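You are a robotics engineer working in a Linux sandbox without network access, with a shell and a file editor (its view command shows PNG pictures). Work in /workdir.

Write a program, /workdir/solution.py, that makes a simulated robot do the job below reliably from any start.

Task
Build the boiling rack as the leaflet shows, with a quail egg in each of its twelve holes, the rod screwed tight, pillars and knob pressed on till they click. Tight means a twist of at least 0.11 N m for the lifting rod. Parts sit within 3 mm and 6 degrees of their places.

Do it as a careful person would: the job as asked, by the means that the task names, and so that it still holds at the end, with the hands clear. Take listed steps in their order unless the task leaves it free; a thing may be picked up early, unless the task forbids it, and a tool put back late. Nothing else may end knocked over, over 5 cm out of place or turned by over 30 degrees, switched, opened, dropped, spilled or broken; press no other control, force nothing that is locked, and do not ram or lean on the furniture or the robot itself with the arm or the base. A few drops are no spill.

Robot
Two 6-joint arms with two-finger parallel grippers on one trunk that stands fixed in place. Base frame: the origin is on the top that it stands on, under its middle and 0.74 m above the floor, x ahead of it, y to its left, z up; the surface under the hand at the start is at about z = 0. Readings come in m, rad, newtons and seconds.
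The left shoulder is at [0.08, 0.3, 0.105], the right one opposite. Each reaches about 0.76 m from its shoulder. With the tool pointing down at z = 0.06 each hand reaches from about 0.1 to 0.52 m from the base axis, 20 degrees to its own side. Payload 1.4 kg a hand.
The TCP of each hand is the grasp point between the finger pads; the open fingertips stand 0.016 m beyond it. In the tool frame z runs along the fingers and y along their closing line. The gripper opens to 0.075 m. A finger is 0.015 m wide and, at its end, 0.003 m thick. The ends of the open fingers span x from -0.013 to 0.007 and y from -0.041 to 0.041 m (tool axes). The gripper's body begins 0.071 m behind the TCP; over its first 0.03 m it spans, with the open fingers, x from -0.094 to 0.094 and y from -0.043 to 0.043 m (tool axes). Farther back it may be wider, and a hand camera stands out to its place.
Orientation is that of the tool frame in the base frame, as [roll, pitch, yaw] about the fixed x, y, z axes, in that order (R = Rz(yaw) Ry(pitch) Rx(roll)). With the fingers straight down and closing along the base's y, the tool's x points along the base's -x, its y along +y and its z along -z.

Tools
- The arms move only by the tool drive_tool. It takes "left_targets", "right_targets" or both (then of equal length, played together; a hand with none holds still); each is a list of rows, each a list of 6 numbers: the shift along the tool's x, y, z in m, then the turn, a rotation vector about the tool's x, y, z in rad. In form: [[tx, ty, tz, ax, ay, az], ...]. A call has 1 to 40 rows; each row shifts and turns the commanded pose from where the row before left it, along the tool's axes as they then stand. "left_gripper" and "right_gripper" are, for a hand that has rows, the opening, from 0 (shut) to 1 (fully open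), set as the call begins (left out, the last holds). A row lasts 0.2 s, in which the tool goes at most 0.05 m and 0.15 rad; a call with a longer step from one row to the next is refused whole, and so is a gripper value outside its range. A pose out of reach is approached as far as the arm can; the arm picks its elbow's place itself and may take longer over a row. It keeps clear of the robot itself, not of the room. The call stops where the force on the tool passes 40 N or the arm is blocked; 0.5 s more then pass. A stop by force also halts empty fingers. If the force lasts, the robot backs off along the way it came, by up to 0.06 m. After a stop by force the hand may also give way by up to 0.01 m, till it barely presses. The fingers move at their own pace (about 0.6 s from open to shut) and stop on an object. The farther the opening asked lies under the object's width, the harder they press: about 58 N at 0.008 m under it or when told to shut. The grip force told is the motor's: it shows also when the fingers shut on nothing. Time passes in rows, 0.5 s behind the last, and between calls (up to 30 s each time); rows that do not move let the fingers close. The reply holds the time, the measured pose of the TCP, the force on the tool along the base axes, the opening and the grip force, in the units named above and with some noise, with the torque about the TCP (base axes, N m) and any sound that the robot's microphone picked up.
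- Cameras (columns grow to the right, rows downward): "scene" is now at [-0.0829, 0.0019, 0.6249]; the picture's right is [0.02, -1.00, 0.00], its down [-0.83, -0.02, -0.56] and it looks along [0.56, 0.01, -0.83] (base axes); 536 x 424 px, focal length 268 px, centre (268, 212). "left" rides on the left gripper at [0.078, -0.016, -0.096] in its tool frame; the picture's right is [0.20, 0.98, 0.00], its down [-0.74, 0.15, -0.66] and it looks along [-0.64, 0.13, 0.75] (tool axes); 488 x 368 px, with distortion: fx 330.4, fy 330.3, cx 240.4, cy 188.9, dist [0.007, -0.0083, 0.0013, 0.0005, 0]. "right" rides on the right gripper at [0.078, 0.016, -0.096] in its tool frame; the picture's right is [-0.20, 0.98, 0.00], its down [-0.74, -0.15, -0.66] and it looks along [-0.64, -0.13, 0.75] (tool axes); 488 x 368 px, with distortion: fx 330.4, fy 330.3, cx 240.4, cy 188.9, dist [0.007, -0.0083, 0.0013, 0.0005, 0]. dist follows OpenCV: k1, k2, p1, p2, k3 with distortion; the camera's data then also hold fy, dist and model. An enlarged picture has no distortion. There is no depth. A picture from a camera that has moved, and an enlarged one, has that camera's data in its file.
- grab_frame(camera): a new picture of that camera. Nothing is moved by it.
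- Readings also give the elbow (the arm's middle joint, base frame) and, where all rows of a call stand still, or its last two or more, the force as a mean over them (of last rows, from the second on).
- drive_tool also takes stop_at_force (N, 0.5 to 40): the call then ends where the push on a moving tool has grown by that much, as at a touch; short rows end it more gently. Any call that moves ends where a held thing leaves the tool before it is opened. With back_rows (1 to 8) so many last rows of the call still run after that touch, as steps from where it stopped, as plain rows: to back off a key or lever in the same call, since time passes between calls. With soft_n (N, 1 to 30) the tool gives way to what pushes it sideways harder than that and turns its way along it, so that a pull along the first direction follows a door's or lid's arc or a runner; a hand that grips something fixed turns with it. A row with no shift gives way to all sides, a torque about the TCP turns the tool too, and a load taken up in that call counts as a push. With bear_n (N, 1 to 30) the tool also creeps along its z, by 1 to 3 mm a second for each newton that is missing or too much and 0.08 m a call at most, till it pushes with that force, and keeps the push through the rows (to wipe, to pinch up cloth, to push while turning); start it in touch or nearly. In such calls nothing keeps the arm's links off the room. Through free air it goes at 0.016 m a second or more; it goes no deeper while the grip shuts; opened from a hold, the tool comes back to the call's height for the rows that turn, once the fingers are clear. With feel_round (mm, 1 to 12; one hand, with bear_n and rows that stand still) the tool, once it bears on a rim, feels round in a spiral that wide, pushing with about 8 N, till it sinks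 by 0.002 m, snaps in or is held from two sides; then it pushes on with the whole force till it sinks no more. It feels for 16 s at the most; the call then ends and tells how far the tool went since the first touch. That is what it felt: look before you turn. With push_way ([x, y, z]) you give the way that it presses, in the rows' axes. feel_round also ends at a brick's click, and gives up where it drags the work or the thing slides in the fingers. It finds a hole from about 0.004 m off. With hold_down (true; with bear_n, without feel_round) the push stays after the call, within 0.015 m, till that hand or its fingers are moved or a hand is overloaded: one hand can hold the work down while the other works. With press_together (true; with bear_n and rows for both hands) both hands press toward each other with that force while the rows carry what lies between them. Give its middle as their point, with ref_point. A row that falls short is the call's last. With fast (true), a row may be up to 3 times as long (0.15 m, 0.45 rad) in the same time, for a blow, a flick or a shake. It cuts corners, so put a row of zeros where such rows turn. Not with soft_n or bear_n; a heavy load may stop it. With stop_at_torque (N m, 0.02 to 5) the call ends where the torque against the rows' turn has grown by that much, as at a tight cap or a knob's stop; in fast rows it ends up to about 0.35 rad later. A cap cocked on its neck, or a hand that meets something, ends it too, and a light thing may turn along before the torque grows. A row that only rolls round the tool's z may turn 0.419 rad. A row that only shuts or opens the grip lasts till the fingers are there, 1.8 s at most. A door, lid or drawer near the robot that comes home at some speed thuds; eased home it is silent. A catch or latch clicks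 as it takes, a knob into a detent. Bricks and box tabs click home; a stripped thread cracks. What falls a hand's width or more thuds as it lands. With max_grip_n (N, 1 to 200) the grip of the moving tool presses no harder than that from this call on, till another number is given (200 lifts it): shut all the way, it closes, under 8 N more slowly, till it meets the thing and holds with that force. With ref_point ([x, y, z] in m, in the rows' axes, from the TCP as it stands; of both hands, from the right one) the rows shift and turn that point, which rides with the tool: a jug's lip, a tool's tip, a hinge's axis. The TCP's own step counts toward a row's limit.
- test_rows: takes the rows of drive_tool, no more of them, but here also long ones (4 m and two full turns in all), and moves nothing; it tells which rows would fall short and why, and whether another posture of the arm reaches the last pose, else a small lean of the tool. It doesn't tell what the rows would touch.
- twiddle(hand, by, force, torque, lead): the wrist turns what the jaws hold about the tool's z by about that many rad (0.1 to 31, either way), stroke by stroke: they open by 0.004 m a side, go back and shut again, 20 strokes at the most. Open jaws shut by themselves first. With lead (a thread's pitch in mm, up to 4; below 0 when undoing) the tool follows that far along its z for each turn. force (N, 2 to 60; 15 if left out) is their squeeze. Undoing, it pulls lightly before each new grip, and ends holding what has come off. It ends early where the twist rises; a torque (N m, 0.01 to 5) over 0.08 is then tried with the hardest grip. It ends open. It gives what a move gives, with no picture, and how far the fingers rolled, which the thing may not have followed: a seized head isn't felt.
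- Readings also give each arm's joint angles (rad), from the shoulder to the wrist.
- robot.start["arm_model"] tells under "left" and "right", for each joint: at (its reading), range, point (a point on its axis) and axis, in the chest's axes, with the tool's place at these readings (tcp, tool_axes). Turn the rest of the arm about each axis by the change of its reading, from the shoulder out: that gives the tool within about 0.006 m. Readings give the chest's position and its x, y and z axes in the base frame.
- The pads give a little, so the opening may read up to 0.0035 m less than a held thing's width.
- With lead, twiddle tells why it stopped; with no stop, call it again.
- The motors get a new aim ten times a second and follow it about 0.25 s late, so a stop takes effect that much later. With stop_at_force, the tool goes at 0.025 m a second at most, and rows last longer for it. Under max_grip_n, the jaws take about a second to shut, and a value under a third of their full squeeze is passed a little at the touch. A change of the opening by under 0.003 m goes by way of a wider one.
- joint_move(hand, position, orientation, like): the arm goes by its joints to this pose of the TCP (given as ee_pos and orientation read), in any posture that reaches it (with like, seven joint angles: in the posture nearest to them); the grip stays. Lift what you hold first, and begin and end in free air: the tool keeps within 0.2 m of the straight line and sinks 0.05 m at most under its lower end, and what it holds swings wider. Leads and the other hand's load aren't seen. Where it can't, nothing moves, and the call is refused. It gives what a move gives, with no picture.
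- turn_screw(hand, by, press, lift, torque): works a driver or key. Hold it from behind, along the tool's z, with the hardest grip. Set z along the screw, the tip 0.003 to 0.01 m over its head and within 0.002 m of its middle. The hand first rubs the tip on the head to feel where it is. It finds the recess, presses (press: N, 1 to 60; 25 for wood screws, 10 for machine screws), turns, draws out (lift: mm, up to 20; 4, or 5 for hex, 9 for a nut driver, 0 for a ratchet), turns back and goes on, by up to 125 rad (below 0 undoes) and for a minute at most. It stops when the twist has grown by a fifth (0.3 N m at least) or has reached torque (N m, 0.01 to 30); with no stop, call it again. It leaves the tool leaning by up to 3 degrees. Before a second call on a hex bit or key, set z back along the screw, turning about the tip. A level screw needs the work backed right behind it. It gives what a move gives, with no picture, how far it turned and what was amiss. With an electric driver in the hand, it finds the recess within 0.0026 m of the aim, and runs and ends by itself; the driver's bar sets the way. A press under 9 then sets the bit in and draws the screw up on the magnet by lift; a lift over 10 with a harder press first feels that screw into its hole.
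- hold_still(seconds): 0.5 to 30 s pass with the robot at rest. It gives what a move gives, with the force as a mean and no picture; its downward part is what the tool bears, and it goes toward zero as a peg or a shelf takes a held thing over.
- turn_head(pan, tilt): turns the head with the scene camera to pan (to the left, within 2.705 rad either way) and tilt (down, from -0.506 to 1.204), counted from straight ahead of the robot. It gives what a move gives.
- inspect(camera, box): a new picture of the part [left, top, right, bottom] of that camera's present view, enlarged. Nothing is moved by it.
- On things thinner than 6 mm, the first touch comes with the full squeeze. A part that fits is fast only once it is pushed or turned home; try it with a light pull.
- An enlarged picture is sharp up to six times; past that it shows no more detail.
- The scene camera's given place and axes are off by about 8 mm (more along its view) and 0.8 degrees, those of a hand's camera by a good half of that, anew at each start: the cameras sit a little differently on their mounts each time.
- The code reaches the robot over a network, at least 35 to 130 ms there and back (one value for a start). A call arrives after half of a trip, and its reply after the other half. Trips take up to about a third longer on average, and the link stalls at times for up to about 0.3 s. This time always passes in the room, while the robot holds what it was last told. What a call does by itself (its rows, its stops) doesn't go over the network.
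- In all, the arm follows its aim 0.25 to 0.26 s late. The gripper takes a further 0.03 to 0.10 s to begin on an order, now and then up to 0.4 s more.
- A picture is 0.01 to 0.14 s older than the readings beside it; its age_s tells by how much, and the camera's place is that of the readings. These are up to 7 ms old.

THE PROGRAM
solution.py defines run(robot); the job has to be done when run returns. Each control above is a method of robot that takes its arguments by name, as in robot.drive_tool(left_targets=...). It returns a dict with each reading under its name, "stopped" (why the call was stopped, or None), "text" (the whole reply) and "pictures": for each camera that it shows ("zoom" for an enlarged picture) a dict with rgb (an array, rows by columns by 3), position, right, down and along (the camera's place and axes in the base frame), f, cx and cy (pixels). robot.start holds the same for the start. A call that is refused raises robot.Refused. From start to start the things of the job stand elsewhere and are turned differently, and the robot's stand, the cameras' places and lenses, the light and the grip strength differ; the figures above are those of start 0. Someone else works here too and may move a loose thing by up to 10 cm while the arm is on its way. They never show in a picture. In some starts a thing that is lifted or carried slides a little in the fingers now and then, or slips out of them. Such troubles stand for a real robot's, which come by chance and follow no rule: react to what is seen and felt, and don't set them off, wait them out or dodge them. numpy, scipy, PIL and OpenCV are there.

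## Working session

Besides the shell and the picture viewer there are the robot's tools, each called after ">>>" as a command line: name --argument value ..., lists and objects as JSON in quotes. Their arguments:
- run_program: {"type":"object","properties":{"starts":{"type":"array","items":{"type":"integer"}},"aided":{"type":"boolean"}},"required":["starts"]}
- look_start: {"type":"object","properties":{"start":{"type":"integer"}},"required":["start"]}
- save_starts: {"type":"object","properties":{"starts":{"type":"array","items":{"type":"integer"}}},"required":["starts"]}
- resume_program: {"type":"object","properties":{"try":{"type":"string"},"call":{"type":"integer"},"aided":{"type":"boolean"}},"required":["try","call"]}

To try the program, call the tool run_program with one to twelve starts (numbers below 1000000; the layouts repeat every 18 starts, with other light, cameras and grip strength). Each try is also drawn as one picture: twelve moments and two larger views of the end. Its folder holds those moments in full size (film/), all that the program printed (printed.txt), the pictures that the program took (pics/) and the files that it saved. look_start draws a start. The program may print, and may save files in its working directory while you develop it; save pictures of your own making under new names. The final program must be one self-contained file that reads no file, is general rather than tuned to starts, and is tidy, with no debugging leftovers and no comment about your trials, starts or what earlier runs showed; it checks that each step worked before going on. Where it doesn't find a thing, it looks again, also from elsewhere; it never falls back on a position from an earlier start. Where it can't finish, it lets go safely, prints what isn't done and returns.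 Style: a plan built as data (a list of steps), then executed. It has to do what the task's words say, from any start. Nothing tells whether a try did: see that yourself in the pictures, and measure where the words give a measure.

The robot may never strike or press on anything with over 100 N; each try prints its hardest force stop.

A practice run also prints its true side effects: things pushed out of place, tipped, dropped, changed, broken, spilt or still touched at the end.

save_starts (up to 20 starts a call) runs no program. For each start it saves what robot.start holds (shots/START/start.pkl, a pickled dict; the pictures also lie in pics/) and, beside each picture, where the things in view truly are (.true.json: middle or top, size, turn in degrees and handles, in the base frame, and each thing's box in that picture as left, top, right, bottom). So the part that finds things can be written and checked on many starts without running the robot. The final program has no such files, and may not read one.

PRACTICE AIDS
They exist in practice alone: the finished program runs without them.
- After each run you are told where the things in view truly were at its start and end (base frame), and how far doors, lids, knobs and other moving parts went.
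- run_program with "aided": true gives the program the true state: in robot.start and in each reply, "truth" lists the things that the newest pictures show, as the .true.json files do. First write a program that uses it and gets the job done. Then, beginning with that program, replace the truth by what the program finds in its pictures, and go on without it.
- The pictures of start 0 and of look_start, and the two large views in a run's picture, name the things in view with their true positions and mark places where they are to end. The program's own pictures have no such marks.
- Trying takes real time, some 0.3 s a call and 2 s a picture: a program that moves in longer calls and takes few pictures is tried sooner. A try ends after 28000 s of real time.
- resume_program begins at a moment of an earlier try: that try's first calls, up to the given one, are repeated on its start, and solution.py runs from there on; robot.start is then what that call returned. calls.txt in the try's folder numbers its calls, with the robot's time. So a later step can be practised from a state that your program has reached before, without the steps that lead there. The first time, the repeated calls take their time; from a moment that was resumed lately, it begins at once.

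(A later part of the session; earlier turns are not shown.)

```bash
cd /workdir; cat src/70*
```

```text
# ---------------------------------------------------------------- picking up and carrying

class Grip:
    """How a kind of part is handled. Lengths are given in mm.

    height: where it is pinched, over its foot; depth: that point on the tool's z; gap: the air on each side
    between the open fingers; mouth: how high over its seat it first touches; play: how far off it may be there.
    """

    def __init__(self, height, depth, width, gap, force, mouth, play):
        self.height, self.pinch, self.width, self.force = height * MM, np.array([-1, 0, depth]) * MM, width * MM, force
        self.opening, self.mouth, self.play = (width + 2 * gap) * MM, mouth * MM, play * MM
        self.rise = max(mouth + 10, 22) * MM

    def tool(self, T, yaw, lean):
        return T @ tool_pose(UP * self.height, yaw, lean, self.pinch)

    def shift(self, arm, T):
        """What would bring the arm's fingers to a part at T."""
        return apply(T, UP * self.height) - apply(arm.T, self.pinch)


GRIPS = {
    PILLAR: Grip(35, 12.5, 14, 8, 200, 10, 0.8),
    EGG: Grip(19, 11.5, 27, 5, 9, 1, 1.0),
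    TIER: Grip(10.5, 9, 24, 8, 200, 10, 1.0),
    ROD: Grip(78, 10, 24, 9, 200, 66, 0.8),
    KNOB: Grip(18.5, 7, 32, 7, 200, 10, 0.8),
}
YAWS = around(24)
LEANS = np.array([0, 6, 12, -8, 18, 24, -16, 30, 36, 42, 48]) * DEG
LEANS_WHEN_FALLEN = np.outer([90, 75, 62, 54, 48, 42, 36, 28, 18, 105], [-1, 1]).ravel() * DEG
LIFT = 22 * MM  # frees a part from its cup or peg

Carry = namedtuple("Carry", "cost thing arm yaw lean goal", defaults=[None] * 5)


def posture_costs(room, arm, thing, T, lean, rise, spare=0.0):
    """For each of YAWS, counted about the thing's axis: how awkward it is to hold it at T so, with this lean.

    The hand has to get higher by rise, even if the grip turns out to lean less by the angle spare.
    """
    grip, cloud = GRIPS[thing.shape], room.obstacles(but=[thing])
    offset = cloud - apply(T, UP * grip.height)
    cloud = cloud[(offset[:, 2] > -5 * MM) | (norm(offset[:, :2], axis=1) > 0.05)]
    costs, tree = np.full(len(YAWS), np.inf), cKDTree(cloud)
    at_rack = room.base in room.near(T[:3, 3], 0)
    if at_rack and not -22 * DEG + spare < lean < 53 * DEG - spare:
        return costs  # the hand's camera would not see the plate's holes
    for i, yaw in enumerate(YAWS):
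        poses = [moved(grip.tool(T, yaw, lean), UP * rise * part) for part in (1, 0.5, 0)]
        aside = abs(arm.bearings(poses[0])[1])
        slant = np.pi - tilt(poses[0])
        fair = aside < 2 and abs(poses[0][2, 1]) < 0.2 and slant < 1.15
        high = arm.solve(arm.leaning(poses[0], -spare), 0.02) if fair else None
        low = None if high is None else arm.solve(poses[-1])
        if low is not None:
            gap = min(clearance(arm, tool, grip.opening, cloud) for tool in poses)
            leeway = min(arm.leeway(high) + spare, arm.leeway(low), (low[2] - 0.4) / 3)
            sight = np.linspace(apply(T, UP * grip.height), (poses[-1] @ arm.mount)[:3, 3], 12)[3:]
            hidden = max(1 - tree.query(sight)[0].min() / 0.014, 0)
            repeats = sum(norm(between(old, poses[-1]) * [15, 15, 15, 1, 1, 1]) < 0.4 for old in room.grips_tried)
            costs[i] = ((max(0.012 - gap, 0) / 0.0035) ** 2 + room.risk(arm.hull(poses[-1])) + 1.5 * slant
                        + 12 * max(0.14 - leeway, 0) + 0.2 * aside ** 2 + 2 * arm.reach(T[:3, 3]) + hidden + repeats)
    return costs + 4 * at_rack * max(lean - 30 * DEG, 0)


def plan_carry(room, thing, goals, rise):
    """The best way to carry a thing to one of the goals."""
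    best = Carry(np.inf)
    turns = np.subtract.outer(range(len(YAWS)), range(len(YAWS)))
    barred = np.where((turns % (len(YAWS) // 3) > 0) & (thing.shape is TIER), np.inf, 0)
    for lean in LEANS_WHEN_FALLEN if thing.fallen else LEANS:
        for arm in room.arms:
            least = 2 * min(arm.reach(goal[:3, 3]) for goal in goals) + 1.5 * abs(lean) * (not thing.fallen)
            if least + 2 * arm.reach(thing.middle) > best.cost:
                continue
            taking = posture_costs(room, arm, thing, thing.T, lean, LIFT, 2 * DEG)
            for goal in goals if taking.min() + least < best.cost else []:
                total = (barred + posture_costs(room, arm, thing, goal, lean, rise, 4.5 * DEG)).min(1) + taking
                if total.min() < best.cost:
                    best = Carry(total.min(), thing, arm, YAWS[total.argmin()], lean, goal)
    dbg("plan", thing.shape.name, thing.middle, best.cost, *([best.arm.name, np.array([best.yaw, best.lean]) / DEG, best.goal[:3, 3]] if best.arm else []))
    return best


def plan_route(room, thing, goal):
    """The next carry on a thing's way to goal. A part that can't go straight there gets a new grip on the table."""
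    direct = plan_carry(room, thing, [goal], GRIPS[thing.shape].rise)
    if direct.cost < 5 or thing.shape is TIER:
        return direct
    options, bare = [direct], room.bare_spots()
    for arms in (room.arms[:1], room.arms[1:], room.arms):
        spots = distinct([(-sum((arm.reach(spot) - 0.27) ** 2 for arm in arms), pose(spot)) for spot in bare], 0.05)[:4]
        if spots and thing.shape in (PILLAR, KNOB):
            stand = plan_carry(room, thing, spots, LIFT)
            onward = plan_carry(room, Thing(thing.shape, stand.goal), [goal], LIFT) if stand.arm else stand
            options.append(stand._replace(cost=stand.cost + onward.cost))
        if spots and thing.fallen:
            lies = [spot @ lying(thing.shape, bearing) for spot in spots[:3] for bearing in around(12)]
            handy = [T for T in lies if posture_costs(room, arms[0], thing, T, -48 * DEG, LIFT, 5 * DEG).min() < 3.5]
            lay = plan_carry(room, thing, handy, LIFT) if handy else direct
            options.append(lay._replace(cost=lay.cost + 10))
    return min(options, key=lambda option: option.cost)


def fit_in_view(arm, shape, T, span, tip, covers):
    """Takes a picture with the hand's camera, and fits a shape that lies within span of T."""
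    if shape is TIER:
        return locate_plate(arm.look(), shape, T, span, covers)
    view = arm.look(apply(T, UP * shape.height / 2), max(0.42 * shape.height, shape.radius) + span + 4 * MM)
    return locate(view, shape, T, span, slack(span, span, tip * (shape is not EGG), 0.09 * (tilt(T) > 1)), covers)


def see(room, arm, thing, T, span):
    """The pose of a thing near T, as the hand's camera sees it."""
    shape = thing.shape
    tip = 0.02 if thing is arm.load or thing in room.loose(ROD) else 0.0
    covers = room.covers(Thing(shape, T).middle, but=[thing])
    fit = fit_in_view(arm, shape, T, span, tip, covers)
    if fit.merit < 1:
        wider = fit_in_view(arm, shape, T, span + 10 * MM, 3 * tip, covers)
        dbg("wider", fit.merit, wider.merit, between(fit.T, wider.T) * [1e3, 1e3, 1e3, 57.3, 57.3, 57.3])
        fit = wider if wider.merit > fit.merit + 0.12 else fit
    dbg("see", shape.name, "share", fit.share, fit.count, "agree", fit.agreement(), "off", between(T, fit.T) * [1e3, 1e3, 1e3, 57.3, 57.3, 57.3], "pinch", apply(inv(arm.T) @ fit.T, UP * GRIPS[shape].height) / MM)
    if fit.merit < (0.85 if shape is EGG and span > 5 * MM else 0.62) or fit.count < 25:
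        raise Trouble(f"the {shape.name} isn't where it should be")
    view = fit.outlines[0].view
    if shape is EGG and thing.speckles:
        T, agreement = thing.speckles.match(view, fit.T)
        T, agreement = thing.speckles.match(view, Fit([view], EGG, T, slack(span, span), covers, 0.6 * MM).T)
        dbg("speckles", tilt(T) / DEG, agreement)
        return T if agreement > 0.5 else fit.T
    if shape is EGG and span < 5 * MM:
        thing.speckles = Speckles(view, fit.T)
    return fit.T


def close_in(room, arm, thing, seen, tolerance):
    """Centres the open fingers on a thing that was seen at this pose. Returns its pose as last seen."""
    grip, start = GRIPS[thing.shape], arm.T
    for tries in range(12):
        seen = see(room, arm, thing, seen, 4 * MM)
        shift = grip.shift(arm, seen)
        dbg("pick error", shift @ arm.T[:3, :3] / MM, "turned", norm(between(start, arm.T)[3:]) / DEG)
        if np.all(abs(shift @ arm.T[:3, :3]) < np.array(tolerance) * MM * (1 + tries / 10)):
            return seen
        if norm(between(start, arm.T)[3:]) > 7 * DEG:
            raise Trouble(f"a finger is caught beside the {thing.shape.name}")
        if norm(shift) > 8 * MM:
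            arm.glide(moved(arm.T, shift))
        else:
            arm.nudge(shift)
    raise Trouble(f"the fingers can't be centred on the {thing.shape.name}")


def grasp(room, arm, thing, seen, tolerance):
    thing.T = close_in(room, arm, thing, seen, tolerance)
    arm.rest(4, opening=0, max_grip_n=GRIPS[thing.shape].force)
    dbg("gripped", arm.width / MM, arm.read("finger_force"))
    arm.load, arm.clicked = thing, False
    thing.attach(arm)


def approach(room, arm, thing, yaw, lean):
    """Brings the open fingers round a thing, after a look at it from above. Returns its pose as seen."""
    grip = GRIPS[thing.shape]
    for other in room.arms:
        if other is not arm:
            park(room, other)
    above = UP * (0.018 if thing.shape is ROD else thing.shape.height - grip.height + 0.03)
    q = arm.solve_leaning(moved(grip.tool(thing.T, yaw, lean), above))
    if q is None:
        raise Trouble(f"the {thing.shape.name} is out of reach")
    travel(room, arm, q, grip.opening + 0.015)
    seen = see(room, arm, thing, thing.T, 14 * MM)
    for _ in range(2):
        aside = grip.shift(arm, seen) * [1, 1, 0]
        if abs(aside @ arm.T[:3, 1]) > 4 * MM:
            arm.nudge(aside @ arm.T[:3, 1] * arm.T[:3, 1])
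    arm.glide(grip.tool(seen, yaw, lean), opening=grip.opening)
    return seen


def pick(room, arm, thing, yaw, lean):
    thing.speckles = None
    room.grips_tried.append(GRIPS[thing.shape].tool(thing.T, yaw, lean))
    seen = approach(room, arm, thing, yaw, lean)
    grasp(room, arm, thing, seen, (3, 0.9, 3) if thing.fallen else (1.5, 0.6 if thing.shape is EGG else 0.9, 1.3))
    thing.taken_from = thing.T
    arm.glide(moved(arm.T, UP * LIFT))
    see_load(room, arm)
    if GRIPS[thing.shape].shift(arm, thing.T) @ arm.T[:3, 2] > 8 * MM:
        lower(arm, thing.taken_from)
        raise Trouble(f"the {thing.shape.name} has slid to the fingertips")


def holds(arm):
    return arm.load is not None and arm.width > GRIPS[arm.load.shape].width - 7 * MM


def see_load(room, arm):
    """Measures how the held part sits in the fingers."""
    if not holds(arm):
        raise Trouble(f"the {arm.load.shape.name} isn't in the hand")
    arm.load.T = see(room, arm, arm.load, arm.load.T, 4 * MM)


def carry(room, arm, goal, rise):
    """Takes the held part to this height over goal, or a little higher, for the arm sags."""
    thing = arm.load
    up = thing.local[:3, 2]
    lean, yaw = np.arctan2(-up[0], -up[2]), heading(thing.local[1]) - np.pi / 2
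    costs = posture_costs(room, arm, thing, goal @ pose(turn=UP * yaw), lean, rise)
    every = len(YAWS) // 3 if thing.shape is TIER else 1
    for turn in YAWS[::every][np.argsort(costs[::every])][:np.sum(costs[::every] < 14)]:
        for headroom in (10 * MM, 5 * MM, 0):
            q = arm.solve(moved(goal @ pose(turn=UP * turn), UP * (rise + headroom)) @ inv(thing.local), 0.02)
            if q is not None:
                travel(room, arm, q)
                return see_load(room, arm)
    raise Trouble(f"the {thing.shape.name} can't be brought to its place as it is held")


def release(arm, carrier=None):
    thing, arm.load = arm.load, None
    thing.attach(carrier)
    arm.rest(3, opening=GRIPS[thing.shape].opening)


def draw_back(arm, rise):
    path = [arm.solve_leaning(moved(arm.T, UP * rise * part)) for part in (0.3, 0.6, 1)]
    arm.drive([q for q in path if q is not None], 0.015)


def lower(arm, goal):
    """Lowers the held part to the pose goal right under it, and lets go."""
    thing = arm.load
    righted = moved(thing.T, goal[:3, 3] - thing.T[:3, 3], np.cross(thing.T[:3, 2], goal[:3, 2]))
    arm.glide(moved(righted, -UP * 3 * MM) @ inv(thing.local), 0.006)
    release(arm)
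    thing.T = moved(goal, (thing.T[:3, 3] - goal[:3, 3]) * [1, 1, 0])
    draw_back(arm, 0.04)


def set_down(room, arm, goal):
    carry(room, arm, goal, LIFT)
    lower(arm, goal)


# ---------------------------------------------------------------- fitting parts to the rack

def track_rack(room, arm, rough=False):
    """Notes where the rack stands, by the hand's camera. Returns the motion that sets the hand's pose right."""
    view = arm.look()
    told, before = view.T, room.base.T
    if not sight_plate(room, arm, room.top_plate, view, rough):
        raise Trouble("the rack isn't where it was")
    room.base.T = levelled(told @ inv(view.T) @ before, BASE_TOP)
    return room.base.T @ inv(before) @ view.T @ inv(told)


def off_seat(room, arm, seat):
    """The shift and turn that would take the held part to its seat, a pose in the base's frame."""
    thing = arm.load
    if not holds(arm):
        raise Trouble(f"the {thing.shape.name} isn't in the hand")
    if thing.shape is TIER:  # it fills the view of the hand's camera
        T, room.base.T = room.see_plate(thing), room.see_plate(room.base)
    else:
        T = track_rack(room, arm) @ thing.T
    goal = room.base.T @ seat
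    spin = wrapped(3 * (heading(goal[:, 0]) - heading(T[:, 0]))) / 3 * (thing.shape is TIER)
    return goal[:3, 3] - T[:3, 3], np.cross(T[:3, 2], UP) + UP * spin


def line_up(room, arm, seat):
    """Brings the held part upright and just over the mouth of its seat. Returns the air that is left."""
    thing, grip = arm.load, GRIPS[arm.load.shape]
    for tries in range(20):
        shift, turn = off_seat(room, arm, seat)
        aside, ease = norm(shift[:2]), 1 + tries / 15
        air = -shift[2] - grip.mouth - norm(turn[:2]) * thing.shape.radius
        dbg("line up", shift[:2] / MM, "air", air / MM, "turn", turn / DEG)
        straight = norm(turn) < (0.7 if thing.shape is TIER else 1.6) * DEG * ease
        if aside < grip.play * ease and air < (5 if straight else -4) * MM or arm.clicked:
            return air
        shift[2] = np.clip(air, 2 * MM + min(aside / 2, 2 * MM), 4 * MM) - air
        if not straight or norm(shift) > 8 * MM:
            arm.glide(moved(thing.T, shift, turn) @ inv(thing.local), 0.005)
        else:
            arm.nudge(shift)
    raise Trouble(f"the {thing.shape.name} can't be lined up")


def set_in(room, arm, seat):
    """Sets the held part into the mouth of its seat, shaking it a little. Returns how far it has yet to sink."""
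    grip = GRIPS[arm.load.shape]
    for attempt, probe in enumerate(ring(np.array([0, 0, 0.8, 0.8, 0.8]) * MM, 2.1 * np.arange(5))):
        depth, left = line_up(room, arm, seat @ pose(probe)) + arm.slop + 1.5 * MM, np.inf
        arm.step(arm.T[:3, 3] - arm.pose_at(arm.aim)[:3, 3] - UP * depth, [UP * 3 * MM, *(0.7 * SHIVER)])
        for push in range(7):
            shift, turn = off_seat(room, arm, seat)
            dbg("set in", shift / MM, "turn", turn / DEG, "lag", arm.lag / MM, "slop", arm.slop / MM)
            sinking, left = push and left + shift[2] > 0.12 * MM, -shift[2]
            if left < max(grip.mouth - 3 * MM, (1.2 + min(push, 2)) * MM) or arm.clicked:
                return left
            if push > 1 and not sinking:
                break
            arm.step(shift * [1, 1, 0] * (not sinking) - UP * 2.5 * MM, (0.8 + 0.15 * attempt) * SHIVER)
        arm.glide(moved(arm.T, UP * 6 * MM))
        see_load(room, arm)
    raise Trouble(f"the {arm.load.shape.name} doesn't go into its place")


def leave(room, arm, seat):
    """Lets go of a part that sits in its seat. Returns the pose in which it was held."""
    thing, held = arm.load, arm.load.T
    release(arm, room.base)
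    thing.local = seat
    return held


def press_on(room, arm, seat):
    """Presses the held part home till it clicks."""
    try:
        for push in [set_in(room, arm, seat)] + [5 * MM] * 9:
            if not arm.clicked:
                arm.step(-UP * push, 0.3 * SHIVER[3:])
                dbg("press", arm.read("ft_force"), arm.lag / MM)
    except Trouble:
        if not arm.clicked:
            raise
    arm.relax()
    if not arm.clicked and norm(off_seat(room, arm, seat)[0]) > 1.2 * MM:
        raise Trouble(f"the {arm.load.shape.name} doesn't click")
    dbg("PRESSED", arm.clicked)
    leave(room, arm, seat)
    draw_back(arm, 0.035)


def lay_egg(room, arm, seat):
    """Stands the held egg in its hole, and sets it right again if it leans or sits high when let go."""
    egg = arm.load
    for limit in np.linspace(3.8, 5.8, 6) * DEG:
        if not arm.load:
            grasp(room, arm, egg, egg.T, (2, 1.5, 1.3))
            arm.glide(moved(arm.T, UP * 6 * MM))
            see_load(room, arm)
        set_in(room, arm, seat)
        seen = see(room, arm, egg, leave(room, arm, seat), 4 * MM)
        off = norm(Thing(EGG, track_rack(room, arm) @ seen).middle - egg.middle)
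        dbg("EGG LEFT", tilt(seen) / DEG, off / MM, dbg_truth(room, egg.middle, "fresh"))
        if tilt(seen) < limit and off < 3 * MM:
            break
        egg.T = seen
    else:
        print(f"Not done: an egg still leans by {tilt(seen) / DEG:.0f} degrees, {off / MM:.0f} mm off its place")
    egg.local = seat
    draw_back(arm, 0.035)


def lay_tier(room, arm, seat):
    """Lowers the held tier over the pillars' pins."""
    left = set_in(room, arm, seat)
    for _ in range(4):
        arm.step(-UP * max(left, 2 * MM), 0.5 * SHIVER)
        shift, turn = off_seat(room, arm, seat)
        left = -shift[2]
        dbg("TIER", shift / MM, turn / DEG)
        if left < 1.5 * MM and norm(turn[:2]) < 1.2 * DEG:
            leave(room, arm, seat)
            return draw_back(arm, 0.03)
    raise Trouble("the upper tier doesn't sink onto the pillars")


def set_rod(room, arm, seat):
    """Slides the held rod down through the hub, onto the stud."""
    left = set_in(room, arm, seat)
    for _ in range(14):
        arm.step(-UP * np.clip(left - THREAD, 3 * MM, 10 * MM), 0.3 * SHIVER)
        left = -off_seat(room, arm, seat)[0][2]
        dbg("rod left", left / MM, "lag", arm.lag / MM, "slop", arm.slop / MM)
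        if left < THREAD + 1.2 * MM:
            arm.relax()
            release(arm, room.base)
            return arm.rest(opening=0.06)
        if arm.lag > arm.slop + 18 * MM:
            break
    arm.glide(moved(arm.T, UP * (GRIPS[ROD].rise - left)), 0.006)
    raise Trouble("the rod sticks on its way down")


# ---------------------------------------------------------------- screwing the rod tight

def plan_stroke(room, rod):
    """The longest clockwise stroke on the rod: the arm, its yaw at the start, its lean and the angle."""
    best = (0,)
    for lean in LEANS:
        for arm in room.arms:
            easy = posture_costs(room, arm, rod, moved(rod.T, -UP * 4 * MM), lean, 12 * MM) < 3.5 + 1.5 * abs(lean)
            for first in range(len(YAWS)):
                steps = np.argmin(np.roll(easy, -first - 1)[::-1]) - 1
                merit = steps * (1 - abs(lean)) * (1 - arm.reach(rod.middle))
                if merit > best[0]:
                    best = merit, arm, YAWS[first], lean, steps * YAWS[1]
    if not best[0]:
        raise Trouble("no hand can turn the rod")
    dbg("stroke", best[1].name, np.array(best[2:]) / DEG)
    return best[1:]


def swing(arm, start, centre, angles, **options):
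    """Swings the tool from the pose start through these angles, clockwise round the upright through centre."""
    path = [arm.solve(turned_about(centre, -angle) @ start, 0.005) for angle in angles]
    if any(q is None for q in path):
        raise Trouble(f"the {arm.name} hand can't reach round the rod")
    return arm.drive(path, **options)


def swung(arm, start, span):
    """How far the tool has come in a clockwise stroke by span from the pose start."""
    return span / 2 - wrapped(heading(arm.T[:, 1]) - heading(start[:, 1]) + span / 2)


def twist(arm):
    """The torque against a clockwise turn about the upright, from the wrist's last joint."""
    return arm.read("torque") @ arm.T[:3, 2] / arm.T[2, 2]


def stroke(room, arm, span, twists):
    """Turns the held rod by span, bearing down on it. Tells whether it got tight.

    The last part of the thread goes in short turns. The rod is tight once the twist has grown well past
    what the task asks and the whole rack begins to follow. twists gathers what it takes to run free.
    """
    centre, start = arm.load.middle, moved(arm.T, -UP * (arm.slop + 4 * MM))
    thread_left = -off_seat(room, arm, pose())[0][2] / PITCH * 2 * np.pi
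    angles = list(np.linspace(0, span, round(span / (7.5 * DEG)) + 1)[1:])
    while angles:
        before, angle = room.base.T, angles.pop(0)
        swing(arm, start, centre, [angle])
        track_rack(room, arm, rough=True)
        follows = between(before, room.base.T)[5] < -2 * DEG
        growth = twist(arm) - np.median(twists)
        dbg("fine", angle / DEG, "left", thread_left / DEG, "twist", twist(arm), "growth", growth, "rack", between(before, room.base.T)[5] / DEG, "lag", arm.lag / MM)
        if follows and (growth > 1.3 * TIGHT or arm.lag > arm.slop + 16 * MM) or growth > 3.5 * TIGHT:
            if thread_left - angle > 3 * np.pi:
                raise Trouble("the rod jams before it is home")
            return True
        start = moved(start, -UP * 5 * MM * follows)
        free = [each for each in angles if each < thread_left - 110 * DEG]
        if free and growth < TIGHT and not follows:
            if swing(arm, start, centre, free, stop_at_torque=0.25):
                twists.append(twist(arm))
            angles = [each for each in angles if each > swung(arm, start, span) + 4 * DEG]
    return False


def screw_tight(room):
    rod, grip = room.all_of(ROD)[0], GRIPS[ROD]
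    rod.T = pose(rod.T[:3, 3])
    arm, yaw, lean, span = plan_stroke(room, rod)
    seen, twists = approach(room, arm, rod, yaw, lean), [0.1]
    for _ in range(int(2 * THREAD / PITCH * 2 * np.pi / span)):
        grasp(room, arm, rod, seen, (2, 1.3, 2.5))
        try:
            tight = stroke(room, arm, span, twists)
        finally:
            arm.relax()
            release(arm, room.base)
        if tight:
            collar = apply(track_rack(room, arm) @ see(room, arm, rod, pose(rod.T[:3, 3]), 4 * MM), UP * grip.height)
            rod.T = levelled(pose(collar), BASE_TOP)
            dbg("TIGHT", rod.local[:3, 3] / MM)
            return arm.rest(opening=0.06)
        seen = pose(apply(rod.T, UP * grip.height) - UP * grip.height)
        start = grip.tool(seen, yaw, lean)
        back = swung(arm, start, span)
        swing(arm, start, seen[:3, 3], np.linspace(back, 0, int(abs(back) / 0.14) + 2)[1:])
    raise Trouble("the rod doesn't get tight")
```

```bash
cd /workdir; cat src/50* src/80*
```

```text
# ---------------------------------------------------------------- the things on the table

class Thing:
    """A part at the pose T. Once it has a carrier (a plate or an arm), it moves with that."""

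    def __init__(self, shape, T):
        self.shape, self.carrier, self.local, self.speckles, self.taken_from = shape, None, T, None, T

    @property
    def T(self):
        return self.carrier.T @ self.local if self.carrier else self.local

    @T.setter
    def T(self, T):
        self.local = inv(self.carrier.T) @ T if self.carrier else T

    def attach(self, carrier):
        T, self.carrier = self.T, carrier
        self.T = T

    @property
    def fallen(self):
        return bool(tilt(self.T) > 1)

    @property
    def in_cup(self):
        return self.shape is EGG and not self.carrier and not self.fallen

    @property
    def middle(self):
        return apply(self.T, UP * self.shape.height / 2)

    def cloud(self):
        return apply(self.T, self.shape.cloud)

    def cover(self, margin=0.5 * MM):
        into_thing, middle = inv(self.T), self.middle
        extent = norm(self.cloud() - middle, axis=1).max() + margin

        def inside(points):
            near = abs(points[..., 0] - middle[0]) < extent
            near[near] = self.shape.contains(apply(into_thing, points[near]), margin)
            return near
        return inside


def find_plates(robot, wide):
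    """The base and the upper tier as the head camera sees them, by their shapes."""
    found = {}
    for guess in plate_guesses(wide, pose([0.35, 0, 0.01]), 0.55, count=4):
        view = enlarge(robot, wide, guess[:3, 3], 0.09)
        guess = plate_guesses(view, guess, 0.02, (0.96, 1, 1.04))[0]
        fit = Fit([view], BASE, guess, slack(0.03, 0.03, 0.05, 0.1), reach=4 * MM)
        fit = Fit([view], BASE, fit.T, slack(0.03, 0.03, 0.05, 0.1))
        if fit.share < 0.6:
            continue
        dbg("plate", fit.share, Fit([view], HUB, fit.T, slack(0.3 * MM)).agreement())
        turns = [fit.T, fit.T @ pose(turn=UP * 60 * DEG)]
        if Fit([view], HUB, fit.T, slack(0.3 * MM)).agreement() > 0.33:
            fits = [Fit([view], TIER, T, slack(0.03, 0.03, 0.05, 0.1)) for T in turns]
            found.setdefault(TIER, max(fits, key=lambda f: f.count).T)
        else:
            pegs = [sum(Outline(view, PEG, T @ pose(place)).score(T @ pose(place), np.zeros((1, 3))).mean()
                        for place in PEG_PLACES) for T in turns]
            found.setdefault(BASE, turns[np.argmax(pegs)])
        if len(found) == 2:
            break
    return found


def spot(view, shape, lie, least):
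    """(score, pose) wherever the view shows the outline of the shape, in the pose lie but for a level shift."""
    middle = apply(lie, UP * shape.height / 2)
    pad, (width, height) = view.size[1] // 2, view.size
    maps = np.pad(view.edge_maps, ((0, 0), (pad, pad), (pad, pad)))
    score = np.zeros((height, width), np.float32)
    for rows in np.array_split(np.arange(height), height // 60):
        for columns in np.array_split(np.arange(width), width // 60):
            centre = np.array([columns.mean(), rows.mean()])
            T = moved(lie, view.on_level(centre, middle[2]) - middle)
            if norm(T[:3, 3] - view.eye) > 1.2:
                continue
            outline = Outline(view, shape, T, spacing=2)
            offsets = np.round(outline.pixels(T) - centre).astype(int).clip(-pad, pad) + pad + [columns[0], rows[0]]
            total = sum(maps[d, y:y + len(rows), x:x + len(columns)] for d, (x, y) in zip(outline.directions(T), offsets))
            score[rows[0]:rows[-1] + 1, columns[0]:columns[-1] + 1] = total / max(len(offsets), 20)
    peaks = np.argwhere((score > least) & (score == cv2.dilate(score, np.ones((11, 11)))))
    return [(score[y, x], moved(lie, view.on_level([x, y], middle[2]) - middle)) for y, x in peaks]


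def looks_like(view, shape, T):
    """Whether the colours on and around a thing at T suit this shape."""
    level = (0.6 if shape is EGG else 0.75) * shape.height
    body = np.vstack([ring(part * shape.radius, around(12), level) for part in (0.3, 0.55, 0.75)])
    red, green, blue = np.percentile(sample(view.smooth, view.project(apply(T, body))), 68, axis=0)
    if shape is EGG:
        cup = np.median(sample(view.smooth[..., 1], view.project(apply(T, ring(18 * MM, around(24))))))
        cream = 0.75 * red < green and blue < (view.wood_blueness + 0.38) * red and red > 70
        return green > 230 or cream and (green > 1.15 * cup or tilt(T) > 1)
    on_wood = sample(view.wood, view.project(ring(shape.radius + 9 * MM, around(24)) + T[:3, 3])).mean() > 0.3
    if shape is KNOB:
        return on_wood and green < (0.65 if red > 240 else 0.5) * red
    table = np.percentile(sample(view.smooth[..., 0], view.project(ring(0.035, around(24)) + T[:3, 3])), 60)
    return on_wood and green > 0.55 * red and red > 0.5 * table and (tilt(T) < 1 or stands_out(view, shape, T))


def stands_out(view, shape, T):
    """Whether a thing at T fills a patch that has wood all round it. Upright metal doesn't: it mirrors the wood."""
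    outside = np.ones(view.wood.shape, np.uint8)
    cv2.fillConvexPoly(outside, cv2.convexHull(view.project(apply(T, shape.cloud)).round().astype(np.int32)), 0)
    distance = cv2.distanceTransform(outside, cv2.DIST_L2, 3) / view.scale(T[:3, 3])
    patch, border = view.wood[distance == 0], view.wood[(distance > 0) & (distance < 8 * MM)]
    return patch.size > 0 and border.mean() - patch.mean() > (0.62 if shape is PILLAR else 0.35)


def tipped(shape, bearing, angle):
    """The pose of a part on the table that is tipped by this angle toward this bearing."""
    T = pose(turn=UP * bearing) @ pose(turn=[0, angle, 0])
    return moved(T, -UP * apply(T, shape.cloud)[:, 2].min())


def lying(shape, bearing):
    return tipped(shape, bearing, {KNOB: 70.4, ROD: 85.2}.get(shape, 90) * DEG)


class Room:
    """What is known of the table: the parts, and the places where something else may stand."""
    BEARINGS = np.arange(-100, 101) * DEG
    WANTED = {EGG: 12, KNOB: 1, ROD: 1, PILLAR: 3}

    def __init__(self, robot):
        self.robot = robot
        self.arms = [Arm(robot, "left"), Arm(robot, "right")]
        self.things, self.cups, self.grips_tried, self.base, self.tier = [], [], [], None, None
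        self.wide, self.horizon, self.wood, self.bare, self.explained, self.clutter = None, None, 0, False, False, None

    def look(self, point, radius):
        return enlarge(self.robot, self.wide, point, radius)

    def all_of(self, shape):
        return [thing for thing in self.things if thing.shape is shape]

    def loose(self, shape):
        return [thing for thing in self.all_of(shape) if not thing.carrier]

    def mounted(self):
        return [thing for thing in self.things if thing.carrier and thing.carrier is self.base]

    def vacant(self, seat):
        return all(norm((thing.local - seat)[:3, 3]) > 0.012 for thing in self.mounted())

    @property
    def top_plate(self):
        return self.tier if self.tier in self.mounted() else self.base

    def missing(self):
        return [shape for shape, count in self.WANTED.items() if len(self.all_of(shape)) < count]

    def near(self, point, radius, but=()):
        return [t for t in self.things if t not in but and norm((t.middle - point)[:2]) < radius + t.shape.radius]

    def on_plate(self, point, but=()):
        return any(isinstance(thing.shape, Plate) for thing in self.near(point, 5 * MM, but))

    def covers(self, point, but=()):
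        """Tests for all that may hide something at this point."""
        cups = [cup for cup in self.cups if norm((cup.middle - point)[:2]) < 0.075]
        return [thing.cover() for thing in self.near(point, 0.13, but) + cups] + [arm.cover() for arm in self.arms]

    def level(self):
        """Finds both plates, and sets the head camera's pose right by the level base. Tells whether it could."""
        wide = grab(self.robot, "scene", self.wide and self.wide.T)
        plates = find_plates(self.robot, wide)
        if len(plates) < 2:
            return False
        correction = np.eye(4) if self.wide else levelled(plates[BASE], BASE_TOP) @ inv(plates[BASE])
        self.wide, wide.T = wide, correction @ wide.T
        self.base = Thing(BASE, levelled(correction @ plates[BASE], BASE_TOP))
        self.tier = Thing(TIER, levelled(correction @ plates[TIER], Plate.thickness))
        self.things = [self.base, self.tier]
        return True

    def fit_plate(self, view, plate):
        covers = self.covers(plate.middle, but=[plate])
        guess = Fit([view], plate.shape, plate.T, slack(0.01, 0.3 * MM, 0.003, 0.05), covers, 5 * MM).T
        give = slack(0.01, 0, 0, 0.05) if plate is self.base else slack(0.01, 2 * MM, 0.01, 0.05)
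        return Fit([view], plate.shape, guess, give, covers, 1.5 * MM)

    def see_plate(self, plate):
        """The exact pose of a plate, by the head camera."""
        fit = self.fit_plate(self.look(plate.middle, 0.085), plate)
        dbg("head sees", plate.shape.name, fit.share, fit.count, between(plate.T, fit.T) * [1e3, 1e3, 1e3, 57.3, 57.3, 57.3])
        if fit.share < 0.35 or fit.count < (25 if plate is self.base else 60):
            raise Trouble(f"the head camera doesn't find the {plate.shape.name}")
        return fit.T

    def refind(self, plate, span):
        """Looks for a plate that may have been shifted and turned, with all that is fitted to it. Tells if found."""
        body, found = plate.carrier or plate, []
        before, offset = body.T, inv(plate.T) @ body.T
        guesses = [plate.T] + plate_guesses(self.look(plate.middle, span + 0.08), plate.T, span, count=2)
        for guess in [guess for guess in guesses if not self.on_plate(guess[:3, 3], but=[plate, body])]:
            view = self.look(guess[:3, 3], 0.09)
            for turn in wrapped(around(6)):
                body.T = guess @ pose(turn=UP * turn) @ offset
                fit = self.fit_plate(view, plate)
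                body.T = fit.T @ offset
                marks = [Thing(boss, plate.T @ pose(place)) for place, boss in plate.shape.bosses]
                marks += [thing for thing in self.things if thing.carrier is body and thing is not plate]
                signs = sum(Fit([view], mark.shape, mark.T, slack(0.3 * MM), reach=MM).agreement() for mark in marks)
                found += [(fit.count / 100 + signs - 0.15 * abs(turn), body.T)] * (fit.share > 0.55)
        body.T = levelled(distinct(found, 1)[0], before[2, 3]) if found else before
        dbg("REFOUND", plate.shape.name, between(before, body.T) * [1e3, 1e3, 1e3, 57.3, 57.3, 57.3])
        return bool(found)

    def refresh(self):
        """Finds the rack and the loose parts anew, for any of them may have been moved."""
        self.things = [thing for thing in self.things if thing.carrier or isinstance(thing.shape, Plate)]
        for plate in [self.top_plate] + self.loose(TIER):
            if not any(self.refind(plate, span) for span in (0.12, 0.3)):
                raise Trouble(f"the head camera doesn't find the {plate.shape.name}")
        self.survey()

    def survey(self):
        self.map_table()
        self.search(self.wide)
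        self.map_clutter()

    def map_table(self):
        """Notes how far the wood of the table is seen to reach."""
        self.wide = wide = grab(self.robot, "scene", self.wide.T)
        _, labels, stats, _ = cv2.connectedComponentsWithStats(
            cv2.morphologyEx(wide.wood, cv2.MORPH_OPEN, np.ones((5, 5))).astype(np.uint8))
        self.wood = np.maximum(self.wood, labels == 1 + np.argmax(stats[1:, cv2.CC_STAT_AREA])).astype(np.float32)
        spans = np.arange(0.1, 1.2, 0.004)
        rays = wide.eye * [1, 1, 0] + ring(spans, self.BEARINGS[:, None])
        self.horizon = median_filter(((sample(self.wood, wide.project(rays)) > 0.5) * spans).max(1), 5)

    def beyond(self, points):
        """How far points lie past the end of the bare table, where a leaflet or a wall begins."""
        offset = np.moveaxis(points - self.wide.eye, -1, 0)
        return np.hypot(*offset[:2]) - np.interp(heading(offset), self.BEARINGS, self.horizon)

    def map_clutter(self):
        """Marks, with a margin, where the head camera sees neither the table top nor parts in their holders."""
        ground, (red, green, _) = self.wide.ground(), np.moveaxis(self.wide.smooth + 2, -1, 0)
        pale = green / red > 0.94 * np.median((green / red)[self.wood > 0.5])
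        lit = green > 0.6 * cv2.medianBlur(self.wide.rgb, 31)[..., 1]
        self.bare = (self.wide.wood > 0.5) & pale & lit
        self.explained |= self.bare
        for thing in filter(lambda thing: not thing.carrier, self.things):
            holder = 0.21 if thing.shape is ROD else max(thing.shape.radius + 0.02, 0.075)
            self.explained |= norm(ground - thing.T[:3, 3], axis=-1) < holder
        unknown = ~self.explained & (self.beyond(ground) < -0.01) & (ground[..., 0] > 0.14)
        unknown = cv2.morphologyEx(unknown.astype(np.uint8), cv2.MORPH_OPEN, np.ones((3, 3)))
        angle = cv2.distanceTransform(1 - unknown, cv2.DIST_L2, 3) / self.wide.focal[0]
        self.clutter = np.clip((0.045 - angle) / 0.025, 0, 1).astype(np.float32)

    def risk(self, points):
        """A measure for how far these points stray among things that were not measured."""
        low = np.clip((0.17 - points[:, 2]) / 0.04, 0, 1)
        past = np.maximum(self.beyond(points) + 0.015 - 0.1 * points[:, 2], 0)
        return past.max() / 0.01 + 3 * (low * sample(self.clutter, self.wide.project(points))).max()

    def tiles(self, view):
        """Enlarged pictures that together show what the view has of the table within the arms' reach."""
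        ground = view.ground()
        size = view.size * min(view.focal[0] / view.eye[2] / 1500, 0.6)
        reach = np.min([norm(ground - arm.points[0], axis=-1) for arm in self.arms], 0)
        todo = (view.wood > 0.5) & (self.beyond(ground) < 0) & (reach < 0.66) & (ground[..., 0] > 0.03)
        corners = np.vstack([np.argwhere(todo)[:, ::-1], view.size // 2])
        low, high = np.clip([corners.min(0) - [0, 0.2 * size[1]], corners.max(0) - size], 0, view.size - size)
        xs, ys = (np.linspace(a, b, int(abs(b - a) / (0.8 * s)) + 2).astype(int) for a, b, s in zip(low, high, size))
        return [zoom(self.robot, view, np.array([x, y]), size) for x in xs for y in ys
                if todo[y:y + int(size[1]), x:x + int(size[0])].mean() > 0.04]

    def search(self, view):
        """Looks the view over for the parts that aren't known yet: standing ones first, then fallen ones."""
        tiles = self.tiles(view) if self.missing() else []
        for shape in self.missing():
            self.confirm(view, tiles, shape, [pose(UP * {EGG: EGG_IN_CUP, ROD: BOARD_TOP}.get(shape, 0))])
        if ROD in self.missing():
            self.confirm(view, tiles, ROD, [pose(UP * BOARD_TOP, turn) for angle in (5, 10)
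                                            for turn in ring(angle * DEG, around(angle + 2))])
        tiles = [tile.reduced(0.7) for tile in tiles]
        for shape in self.missing():
            bearings = around({PILLAR: 36, ROD: 72}.get(shape, 18))
            self.confirm(view, tiles, shape, [lying(shape, bearing) for bearing in bearings])

    def confirm(self, wide, tiles, shape, lies):
        """Takes a closer look at each place where the shape seems to lie so, and notes those where it does."""
        least = {EGG: 0.3, KNOB: 0.25}.get(shape, 0.2 if tilt(lies[0]) < 1 else 0.16)
        seen = [(score, T) for view in tiles for lie in lies for score, T in spot(view, shape, lie, least)
                if self.beyond(T[:3, 3]) < 0.012 and looks_like(view, shape, T)]
        fresh = [T for T in distinct(seen, 0.015) if self.unclaimed(Thing(shape, T))]
        wanted, found = self.WANTED[shape] - len(self.all_of(shape)), []
        for T in fresh[:wanted + 8 + len(lies) // 2]:
            thing = Thing(shape, T)
            view = enlarge(self.robot, wide, thing.middle, 0.7 * shape.height)
            covers = self.covers(thing.middle) + [Thing(CUP, T).cover()] * thing.in_cup
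            give = slack(5 * MM, 0, 0.05 * (shape is ROD), 0.17 * thing.fallen)
            fit = max((locate(view, shape, turned_about(thing.middle, turn) @ T, 5 * MM, give, covers)
                       for turn in around(1 + thing.fallen)), key=lambda fit: fit.merit)
            dbg("candidate", shape.name, tilt(fit.T) / DEG, heading(fit.T[:, 2]) / DEG, fit.T[:3, 3] * 1000, "score", max(s for s, U in seen if U is T), "share", fit.share, fit.count, "agree", fit.agreement(), "across", fit.merit_across() if fit.count else 0)
            merit, count = (1.05, 20) if shape is EGG else (0.95, 45)
            if fit.merit > merit and fit.count > count and fit.merit_across() > 0.74:
                found.append((fit.merit, fit.T))
            if len(distinct([pair for pair in found if pair[0] > 1.15], 0.02)) >= wanted:
                break
        for T in distinct(found, 0.01):
            if shape in self.missing() and self.unclaimed(Thing(shape, T)):
                self.things.append(Thing(shape, T))
                if self.things[-1].in_cup:
                    self.cups = [cup for cup in self.cups if norm((cup.T - T)[:3, 3]) > 0.02] + [Thing(CUP, T)]

    def unclaimed(self, thing):
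        """Whether neither a known thing nor one of the robot's posts is at this one's place."""
        middle, radius = thing.middle, thing.shape.radius
        return not (norm((POSTS[:, :3] - middle)[:, :2], axis=1).min() < 0.065 or self.on_plate(middle)
                    or any(other.cover(radius / 2)(middle[None])[0] for other in self.near(middle, 0.9 * radius)))

    def bare_spots(self):
        """Places on the table with nothing near them."""
        spots = grid(0.5, 0.025).reshape(-1, 3) + [0.65, 0, 0]
        around_each = self.wide.project(spots[:, None] + np.vstack([ring(r, around(12)) for r in (0.015, 0.03, 0.045)]))
        bare = (sample(self.bare - self.clutter, around_each).min(1) > 0.5) & self.wide.shows(around_each).all(1)
        return spots[bare & (cKDTree(self.obstacles()[:, :2]).query(spots[:, :2])[0] > 0.055)]

    def obstacles(self, but=()):
        """Points on all that is known to stand on the table."""
        return np.vstack([thing.cloud() for thing in self.things + self.cups if thing not in but])



# ---------------------------------------------------------------- the plan

def prepare(room):
    """Clears the head camera's view, surveys the table and calibrates the arms."""
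    for posture in (PARKED, LOOKOUTS[0]):
        for arm in room.arms:
            arm.drive([arm.aim + [0, -0.15, -0.05, 0, 0, 0], posture])
        if room.level():
            break
    else:
        raise Trouble("the rack's two plates aren't both in sight")
    room.survey()
    look_elsewhere(room)
    for arm in room.arms:
        if not arm.calibrated:
            calibrate(room, arm)


def choose(room, shape, seat):
    """The next carry toward a seat.

    An arm's parts are kept for the seats on its side. A fallen part is taken as soon as there is room to.
    """
    things, goal = room.loose(shape), room.base.T @ seat
    later = [apply(room.base.T, place) for place in EGG_PLACES if room.vacant(pose(place))] if shape is EGG else []
    places = [goal[:3, 3]] + [place for place in later if norm(place - goal[:3, 3]) > 0.01]
    if not things:
        raise Trouble(f"no {shape.name} is in sight")
    stretch = np.array([[min(arm.reach(thing.middle) ** 6 + (arm.reach(place) + place[2]) ** 6 for arm in room.arms)
                         for thing in things] for place in places])
    stretch[linear_sum_assignment(stretch)] = 0
    best = Carry(np.inf)
    for index in np.argsort(stretch[0] - [thing.fallen for thing in things]):
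        best = min(best, plan_route(room, things[index], goal), key=lambda option: option.cost)
        if best.cost < (8 if things[index].fallen else 3.5):
            break
    if best.cost > 25:
        raise Trouble(f"no hand can take the {shape.name} to its place")
    return best


def fetch(room, shape, seat):
    """Takes a part of this shape in hand, so that it can be set in this seat. Returns the arm."""
    for _ in range(5):
        way = choose(room, shape, seat)
        pick(room, way.arm, way.thing, way.yaw, way.lean)
        if norm(way.goal - room.base.T @ seat) < 1e-6:
            return way.arm
        set_down(room, way.arm, way.goal)
    raise Trouble(f"no grip suits the {shape.name}")


def mount(room, shape, holder, places, fit):
    """Fits a part of this shape at each of the holder's places that is still vacant, the farthest first."""
    while True:
        frame = inv(room.base.T) @ room.all_of(holder)[0].T
        seats = [frame @ pose(place) for place in places if room.vacant(frame @ pose(place))]
        if not seats:
            return
        seat = max(seats, key=lambda seat: min(arm.reach(apply(room.base.T, seat[:3, 3])) for arm in room.arms))
        arm = next((arm for arm in room.arms if arm.load), None) or fetch(room, shape, seat)
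        carry(room, arm, room.base.T @ seat, GRIPS[shape].rise)
        fit(room, arm, seat)
        dbg("MOUNTED", shape.name, dbg_save(room))


def stand_clear(room):
    """Takes the hands out of the way. A hand keeps a part that it still holds."""
    for arm in room.arms:
        arm.rest()
        arm.aim = arm.joints if arm.lag < 0 else arm.aim
        if arm.load and not holds(arm):
            arm.load.T = levelled(arm.load.T, arm.load.taken_from[2, 3])
            release(arm)
        if abs(arm.aim - PARKED).max() > 0.05:
            draw_back(arm, 0.035)
            park(room, arm)


def put_back(room):
    """Sets whatever a hand still holds back where it was taken from."""
    for arm in filter(holds, room.arms):
        set_down(room, arm, arm.load.taken_from)


def take_stock(room, afresh):
    """After a trouble: finds the rack and all loose parts anew. To start afresh, a held part is put back."""
    stand_clear(room)
    if afresh:
        put_back(room)
        stand_clear(room)
    room.refresh()
    look_elsewhere(room)


PLAN = [
    ("look the table over", prepare, ()),
    ("press the three pillars onto the base", mount, (PILLAR, BASE, PEG_PLACES, press_on)),
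    ("stand six eggs in the base", mount, (EGG, BASE, EGG_SEATS, lay_egg)),
    ("lay the upper tier on the pillars", mount, (TIER, BASE, [TIER_SEAT], lay_tier)),
    ("set the rod through the hub", mount, (ROD, BASE, [np.zeros(3)], set_rod)),
    ("screw the rod tight", screw_tight, ()),
    ("stand six eggs in the upper tier", mount, (EGG, TIER, EGG_SEATS, lay_egg)),
    ("press the knob onto the rod", mount, (KNOB, ROD, [KNOB_SEAT], press_on)),
]


def carry_out(room, words, action, arguments):
    """Does one step of the plan, and tries again as long as there is hope. Tells whether it got done."""
    troubles = []
    while troubles.count(len(room.mounted())) < 6:
        try:
            if troubles and action is not prepare:
                take_stock(room, afresh=troubles.count(len(room.mounted())) in (2, 4))
            action(room, *arguments)
            return True
        except (Trouble, room.robot.Refused) as trouble:
            print(f"Trouble in the step '{words}': {trouble}")
            troubles.append(len(room.mounted()))
    return False


def run(robot):
    room, todo = Room(robot), list(PLAN)
    while todo and carry_out(room, *todo[0]):
        print(f"Done: {todo.pop(0)[0]}")
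        dbg("saved", dbg_save(room))
    try:
        put_back(room)
        stand_clear(room)
    except (Trouble, robot.Refused) as trouble:
        print(f"The hands aren't clear: {trouble}")
    for words, _, _ in todo:
        print(f"Not done: {words}")
```

```bash
cd /workdir; ls runs 2>/dev/null | tail -3; cat tools/show.sh; ls; D=$(ls -d */025_start110 2>/dev/null); echo $D; grep -n -B22 -A25 "rod sticks" $D/printed.txt | cut -c1-170
```

```text
025_start122
025_start124
025_start125
#!/bin/bash
# show.sh RUN FROM TO : log lines between two call numbers
awk -v a=$2 -v b=$3 '{ if (match($0,/^ +\[?[0-9]+[: ]/)) { s=substr($0,RSTART,RLENGTH); gsub(/[^0-9]/,"",s); n=s+0 } if (n>=a && n<=b) print }' /workdir/runs/$1/printed.txt | grep -v "${4:-candidate}" | tr -s ' ' | cut -c1-${5:-175}
__pycache__
exp
pics
runs
shots
solution.py
src
start0
tools
runs/025_start110
305-  381: pick error [ 0.55  0.29 -0.46] turned 0.181
306-  382: gripped 22.8 49.8
307-  384: see rod share 0.923 312 agree 0.558 off [ 0.23  0.03 -0.16 -0.02  0.01  0.  ] pinch [-0.61  0.35  9.78]
308-  386: see rod share 0.886 296 agree 0.497 off [ 0.08  0.08 -0.15 -0.08  0.09  0.  ] pinch [-0.8   0.32 10.03]
309-  387: line up [0.58 1.3 ] air 18.179 turn [ 0.47 -0.14  0.  ]
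310-  389: line up [1.37 2.36] air 1.402 turn [ 0.56 -0.27  0.  ]
311-  391: line up [0.12 0.79] air 2.189 turn [ 0.79 -0.49  0.  ]
312-  393: set in [ -0.37   0.15 -53.2 ] turn [ 1.15 -0.94  0.  ] lag -6.173 slop 5.708
313-  395: rod left 42.041 lag -7.195 slop 5.729
314-  397: rod left 32.001 lag -6.942 slop 5.74
315-  399: rod left 21.805 lag -7.549 slop 5.747
316-  401: rod left 12.872 lag -5.866 slop 5.769
317-  403: rod left 7.67 lag -3.565 slop 5.764
318-  405: rod left 7.685 lag -1.505 slop 5.773
319-  407: rod left 7.68 lag 2.013 slop 5.784
320-  409: rod left 7.658 lag 4.701 slop 5.798
321-  411: rod left 7.649 lag 7.501 slop 5.795
322-  413: rod left 7.655 lag 10.545 slop 5.816
323-  415: rod left 7.643 lag 13.339 slop 5.832
324-  417: rod left 7.645 lag 16.072 slop 5.85
325-  419: rod left 7.655 lag 19.452 slop 5.863
326-  421: rod left 7.644 lag 22.096 slop 5.868
327:Trouble in the step 'set the rod through the hub': the rod sticks on its way down
328-  430: REFOUND upper tier [-0.88  0.7   0.    0.    0.    0.14]
329-  444: candidate egg 0.0 163.976 [ 166.23 -169.29    5.7 ] score 0.583 share 0.893 50 agree 0.638 across 1.531
330-  445: candidate egg 0.0 168.921 [ 202.29 -108.36    5.7 ] score 0.572 share 0.833 45 agree 0.548 across 1.381
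331-  446: candidate egg 0.0 -157.407 [280.93 325.3    5.7 ] score 0.541 share 0.829 34 agree 0.512 across 1.452
332-  447: candidate egg 0.0 -58.338 [230.8  324.85   5.7 ] score 0.539 share 0.8 36 agree 0.549 across 1.406
333-  448: candidate egg 0.0 167.636 [231.16 274.88   5.7 ] score 0.531 share 0.83 39 agree 0.555 across 1.461
334-  449: candidate egg 0.0 138.002 [ 178.65 -217.69    5.7 ] score 0.476 share 0.909 50 agree 0.519 across 1.428
335-  450: candidate knob 0.0 101.795 [ 270.04 -331.33   -0.  ] score 0.494 share 0.895 153 agree 0.518 across 1.443
336-  452: see rod share 0.838 289 agree 0.478 off [ 0.64  0.56 -2.45  0.37 -0.38  0.  ] pinch [ 0.07  0.26 12.33]
337-  453: line up [3.04 4.8 ] air 17.735 turn [ 0.3   0.08 -0.  ]
338-  455: line up [-0.54  0.81] air 3.185 turn [ 0.23  0.1  -0.  ]
339-  457: line up [-0.41  0.82] air 2.88 turn [ 0.22  0.08 -0.  ]
340-  459: line up [-0.12  0.58] air 2.898 turn [ 0.23  0.04 -0.  ]
341-  461: set in [ -0.87  -0.34 -52.62] turn [ 0.67 -0.37  0.  ] lag -5.257 slop 5.719
342-  463: rod left 42.266 lag -5.667 slop 5.739
343-  465: rod left 33.264 lag -4.292 slop 5.757
344-  467: rod left 23.37 lag -4.729 slop 5.766
345-  469: rod left 13.226 lag -5.204 slop 5.774
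346-  471: rod left 5.218 lag -5.207 slop 5.768
347-  474: MOUNTED rod None
348-Done: set the rod through the hub
349-  474: saved None
350-  474: stroke left [ 75.   6. 225.]
351-  477: see rod share 0.877 178 agree 0.439 off [-0.99  1.28  2.27 -0.    0.    0.  ] pinch [ 2.42  6.03 35.62]
352-  479: see rod share 0.801 185 agree 0.495 off [-0.28 -0.21 -0.21 -0.    0.   -0.  ] pinch [ 1.89  3.29 18.49]
```

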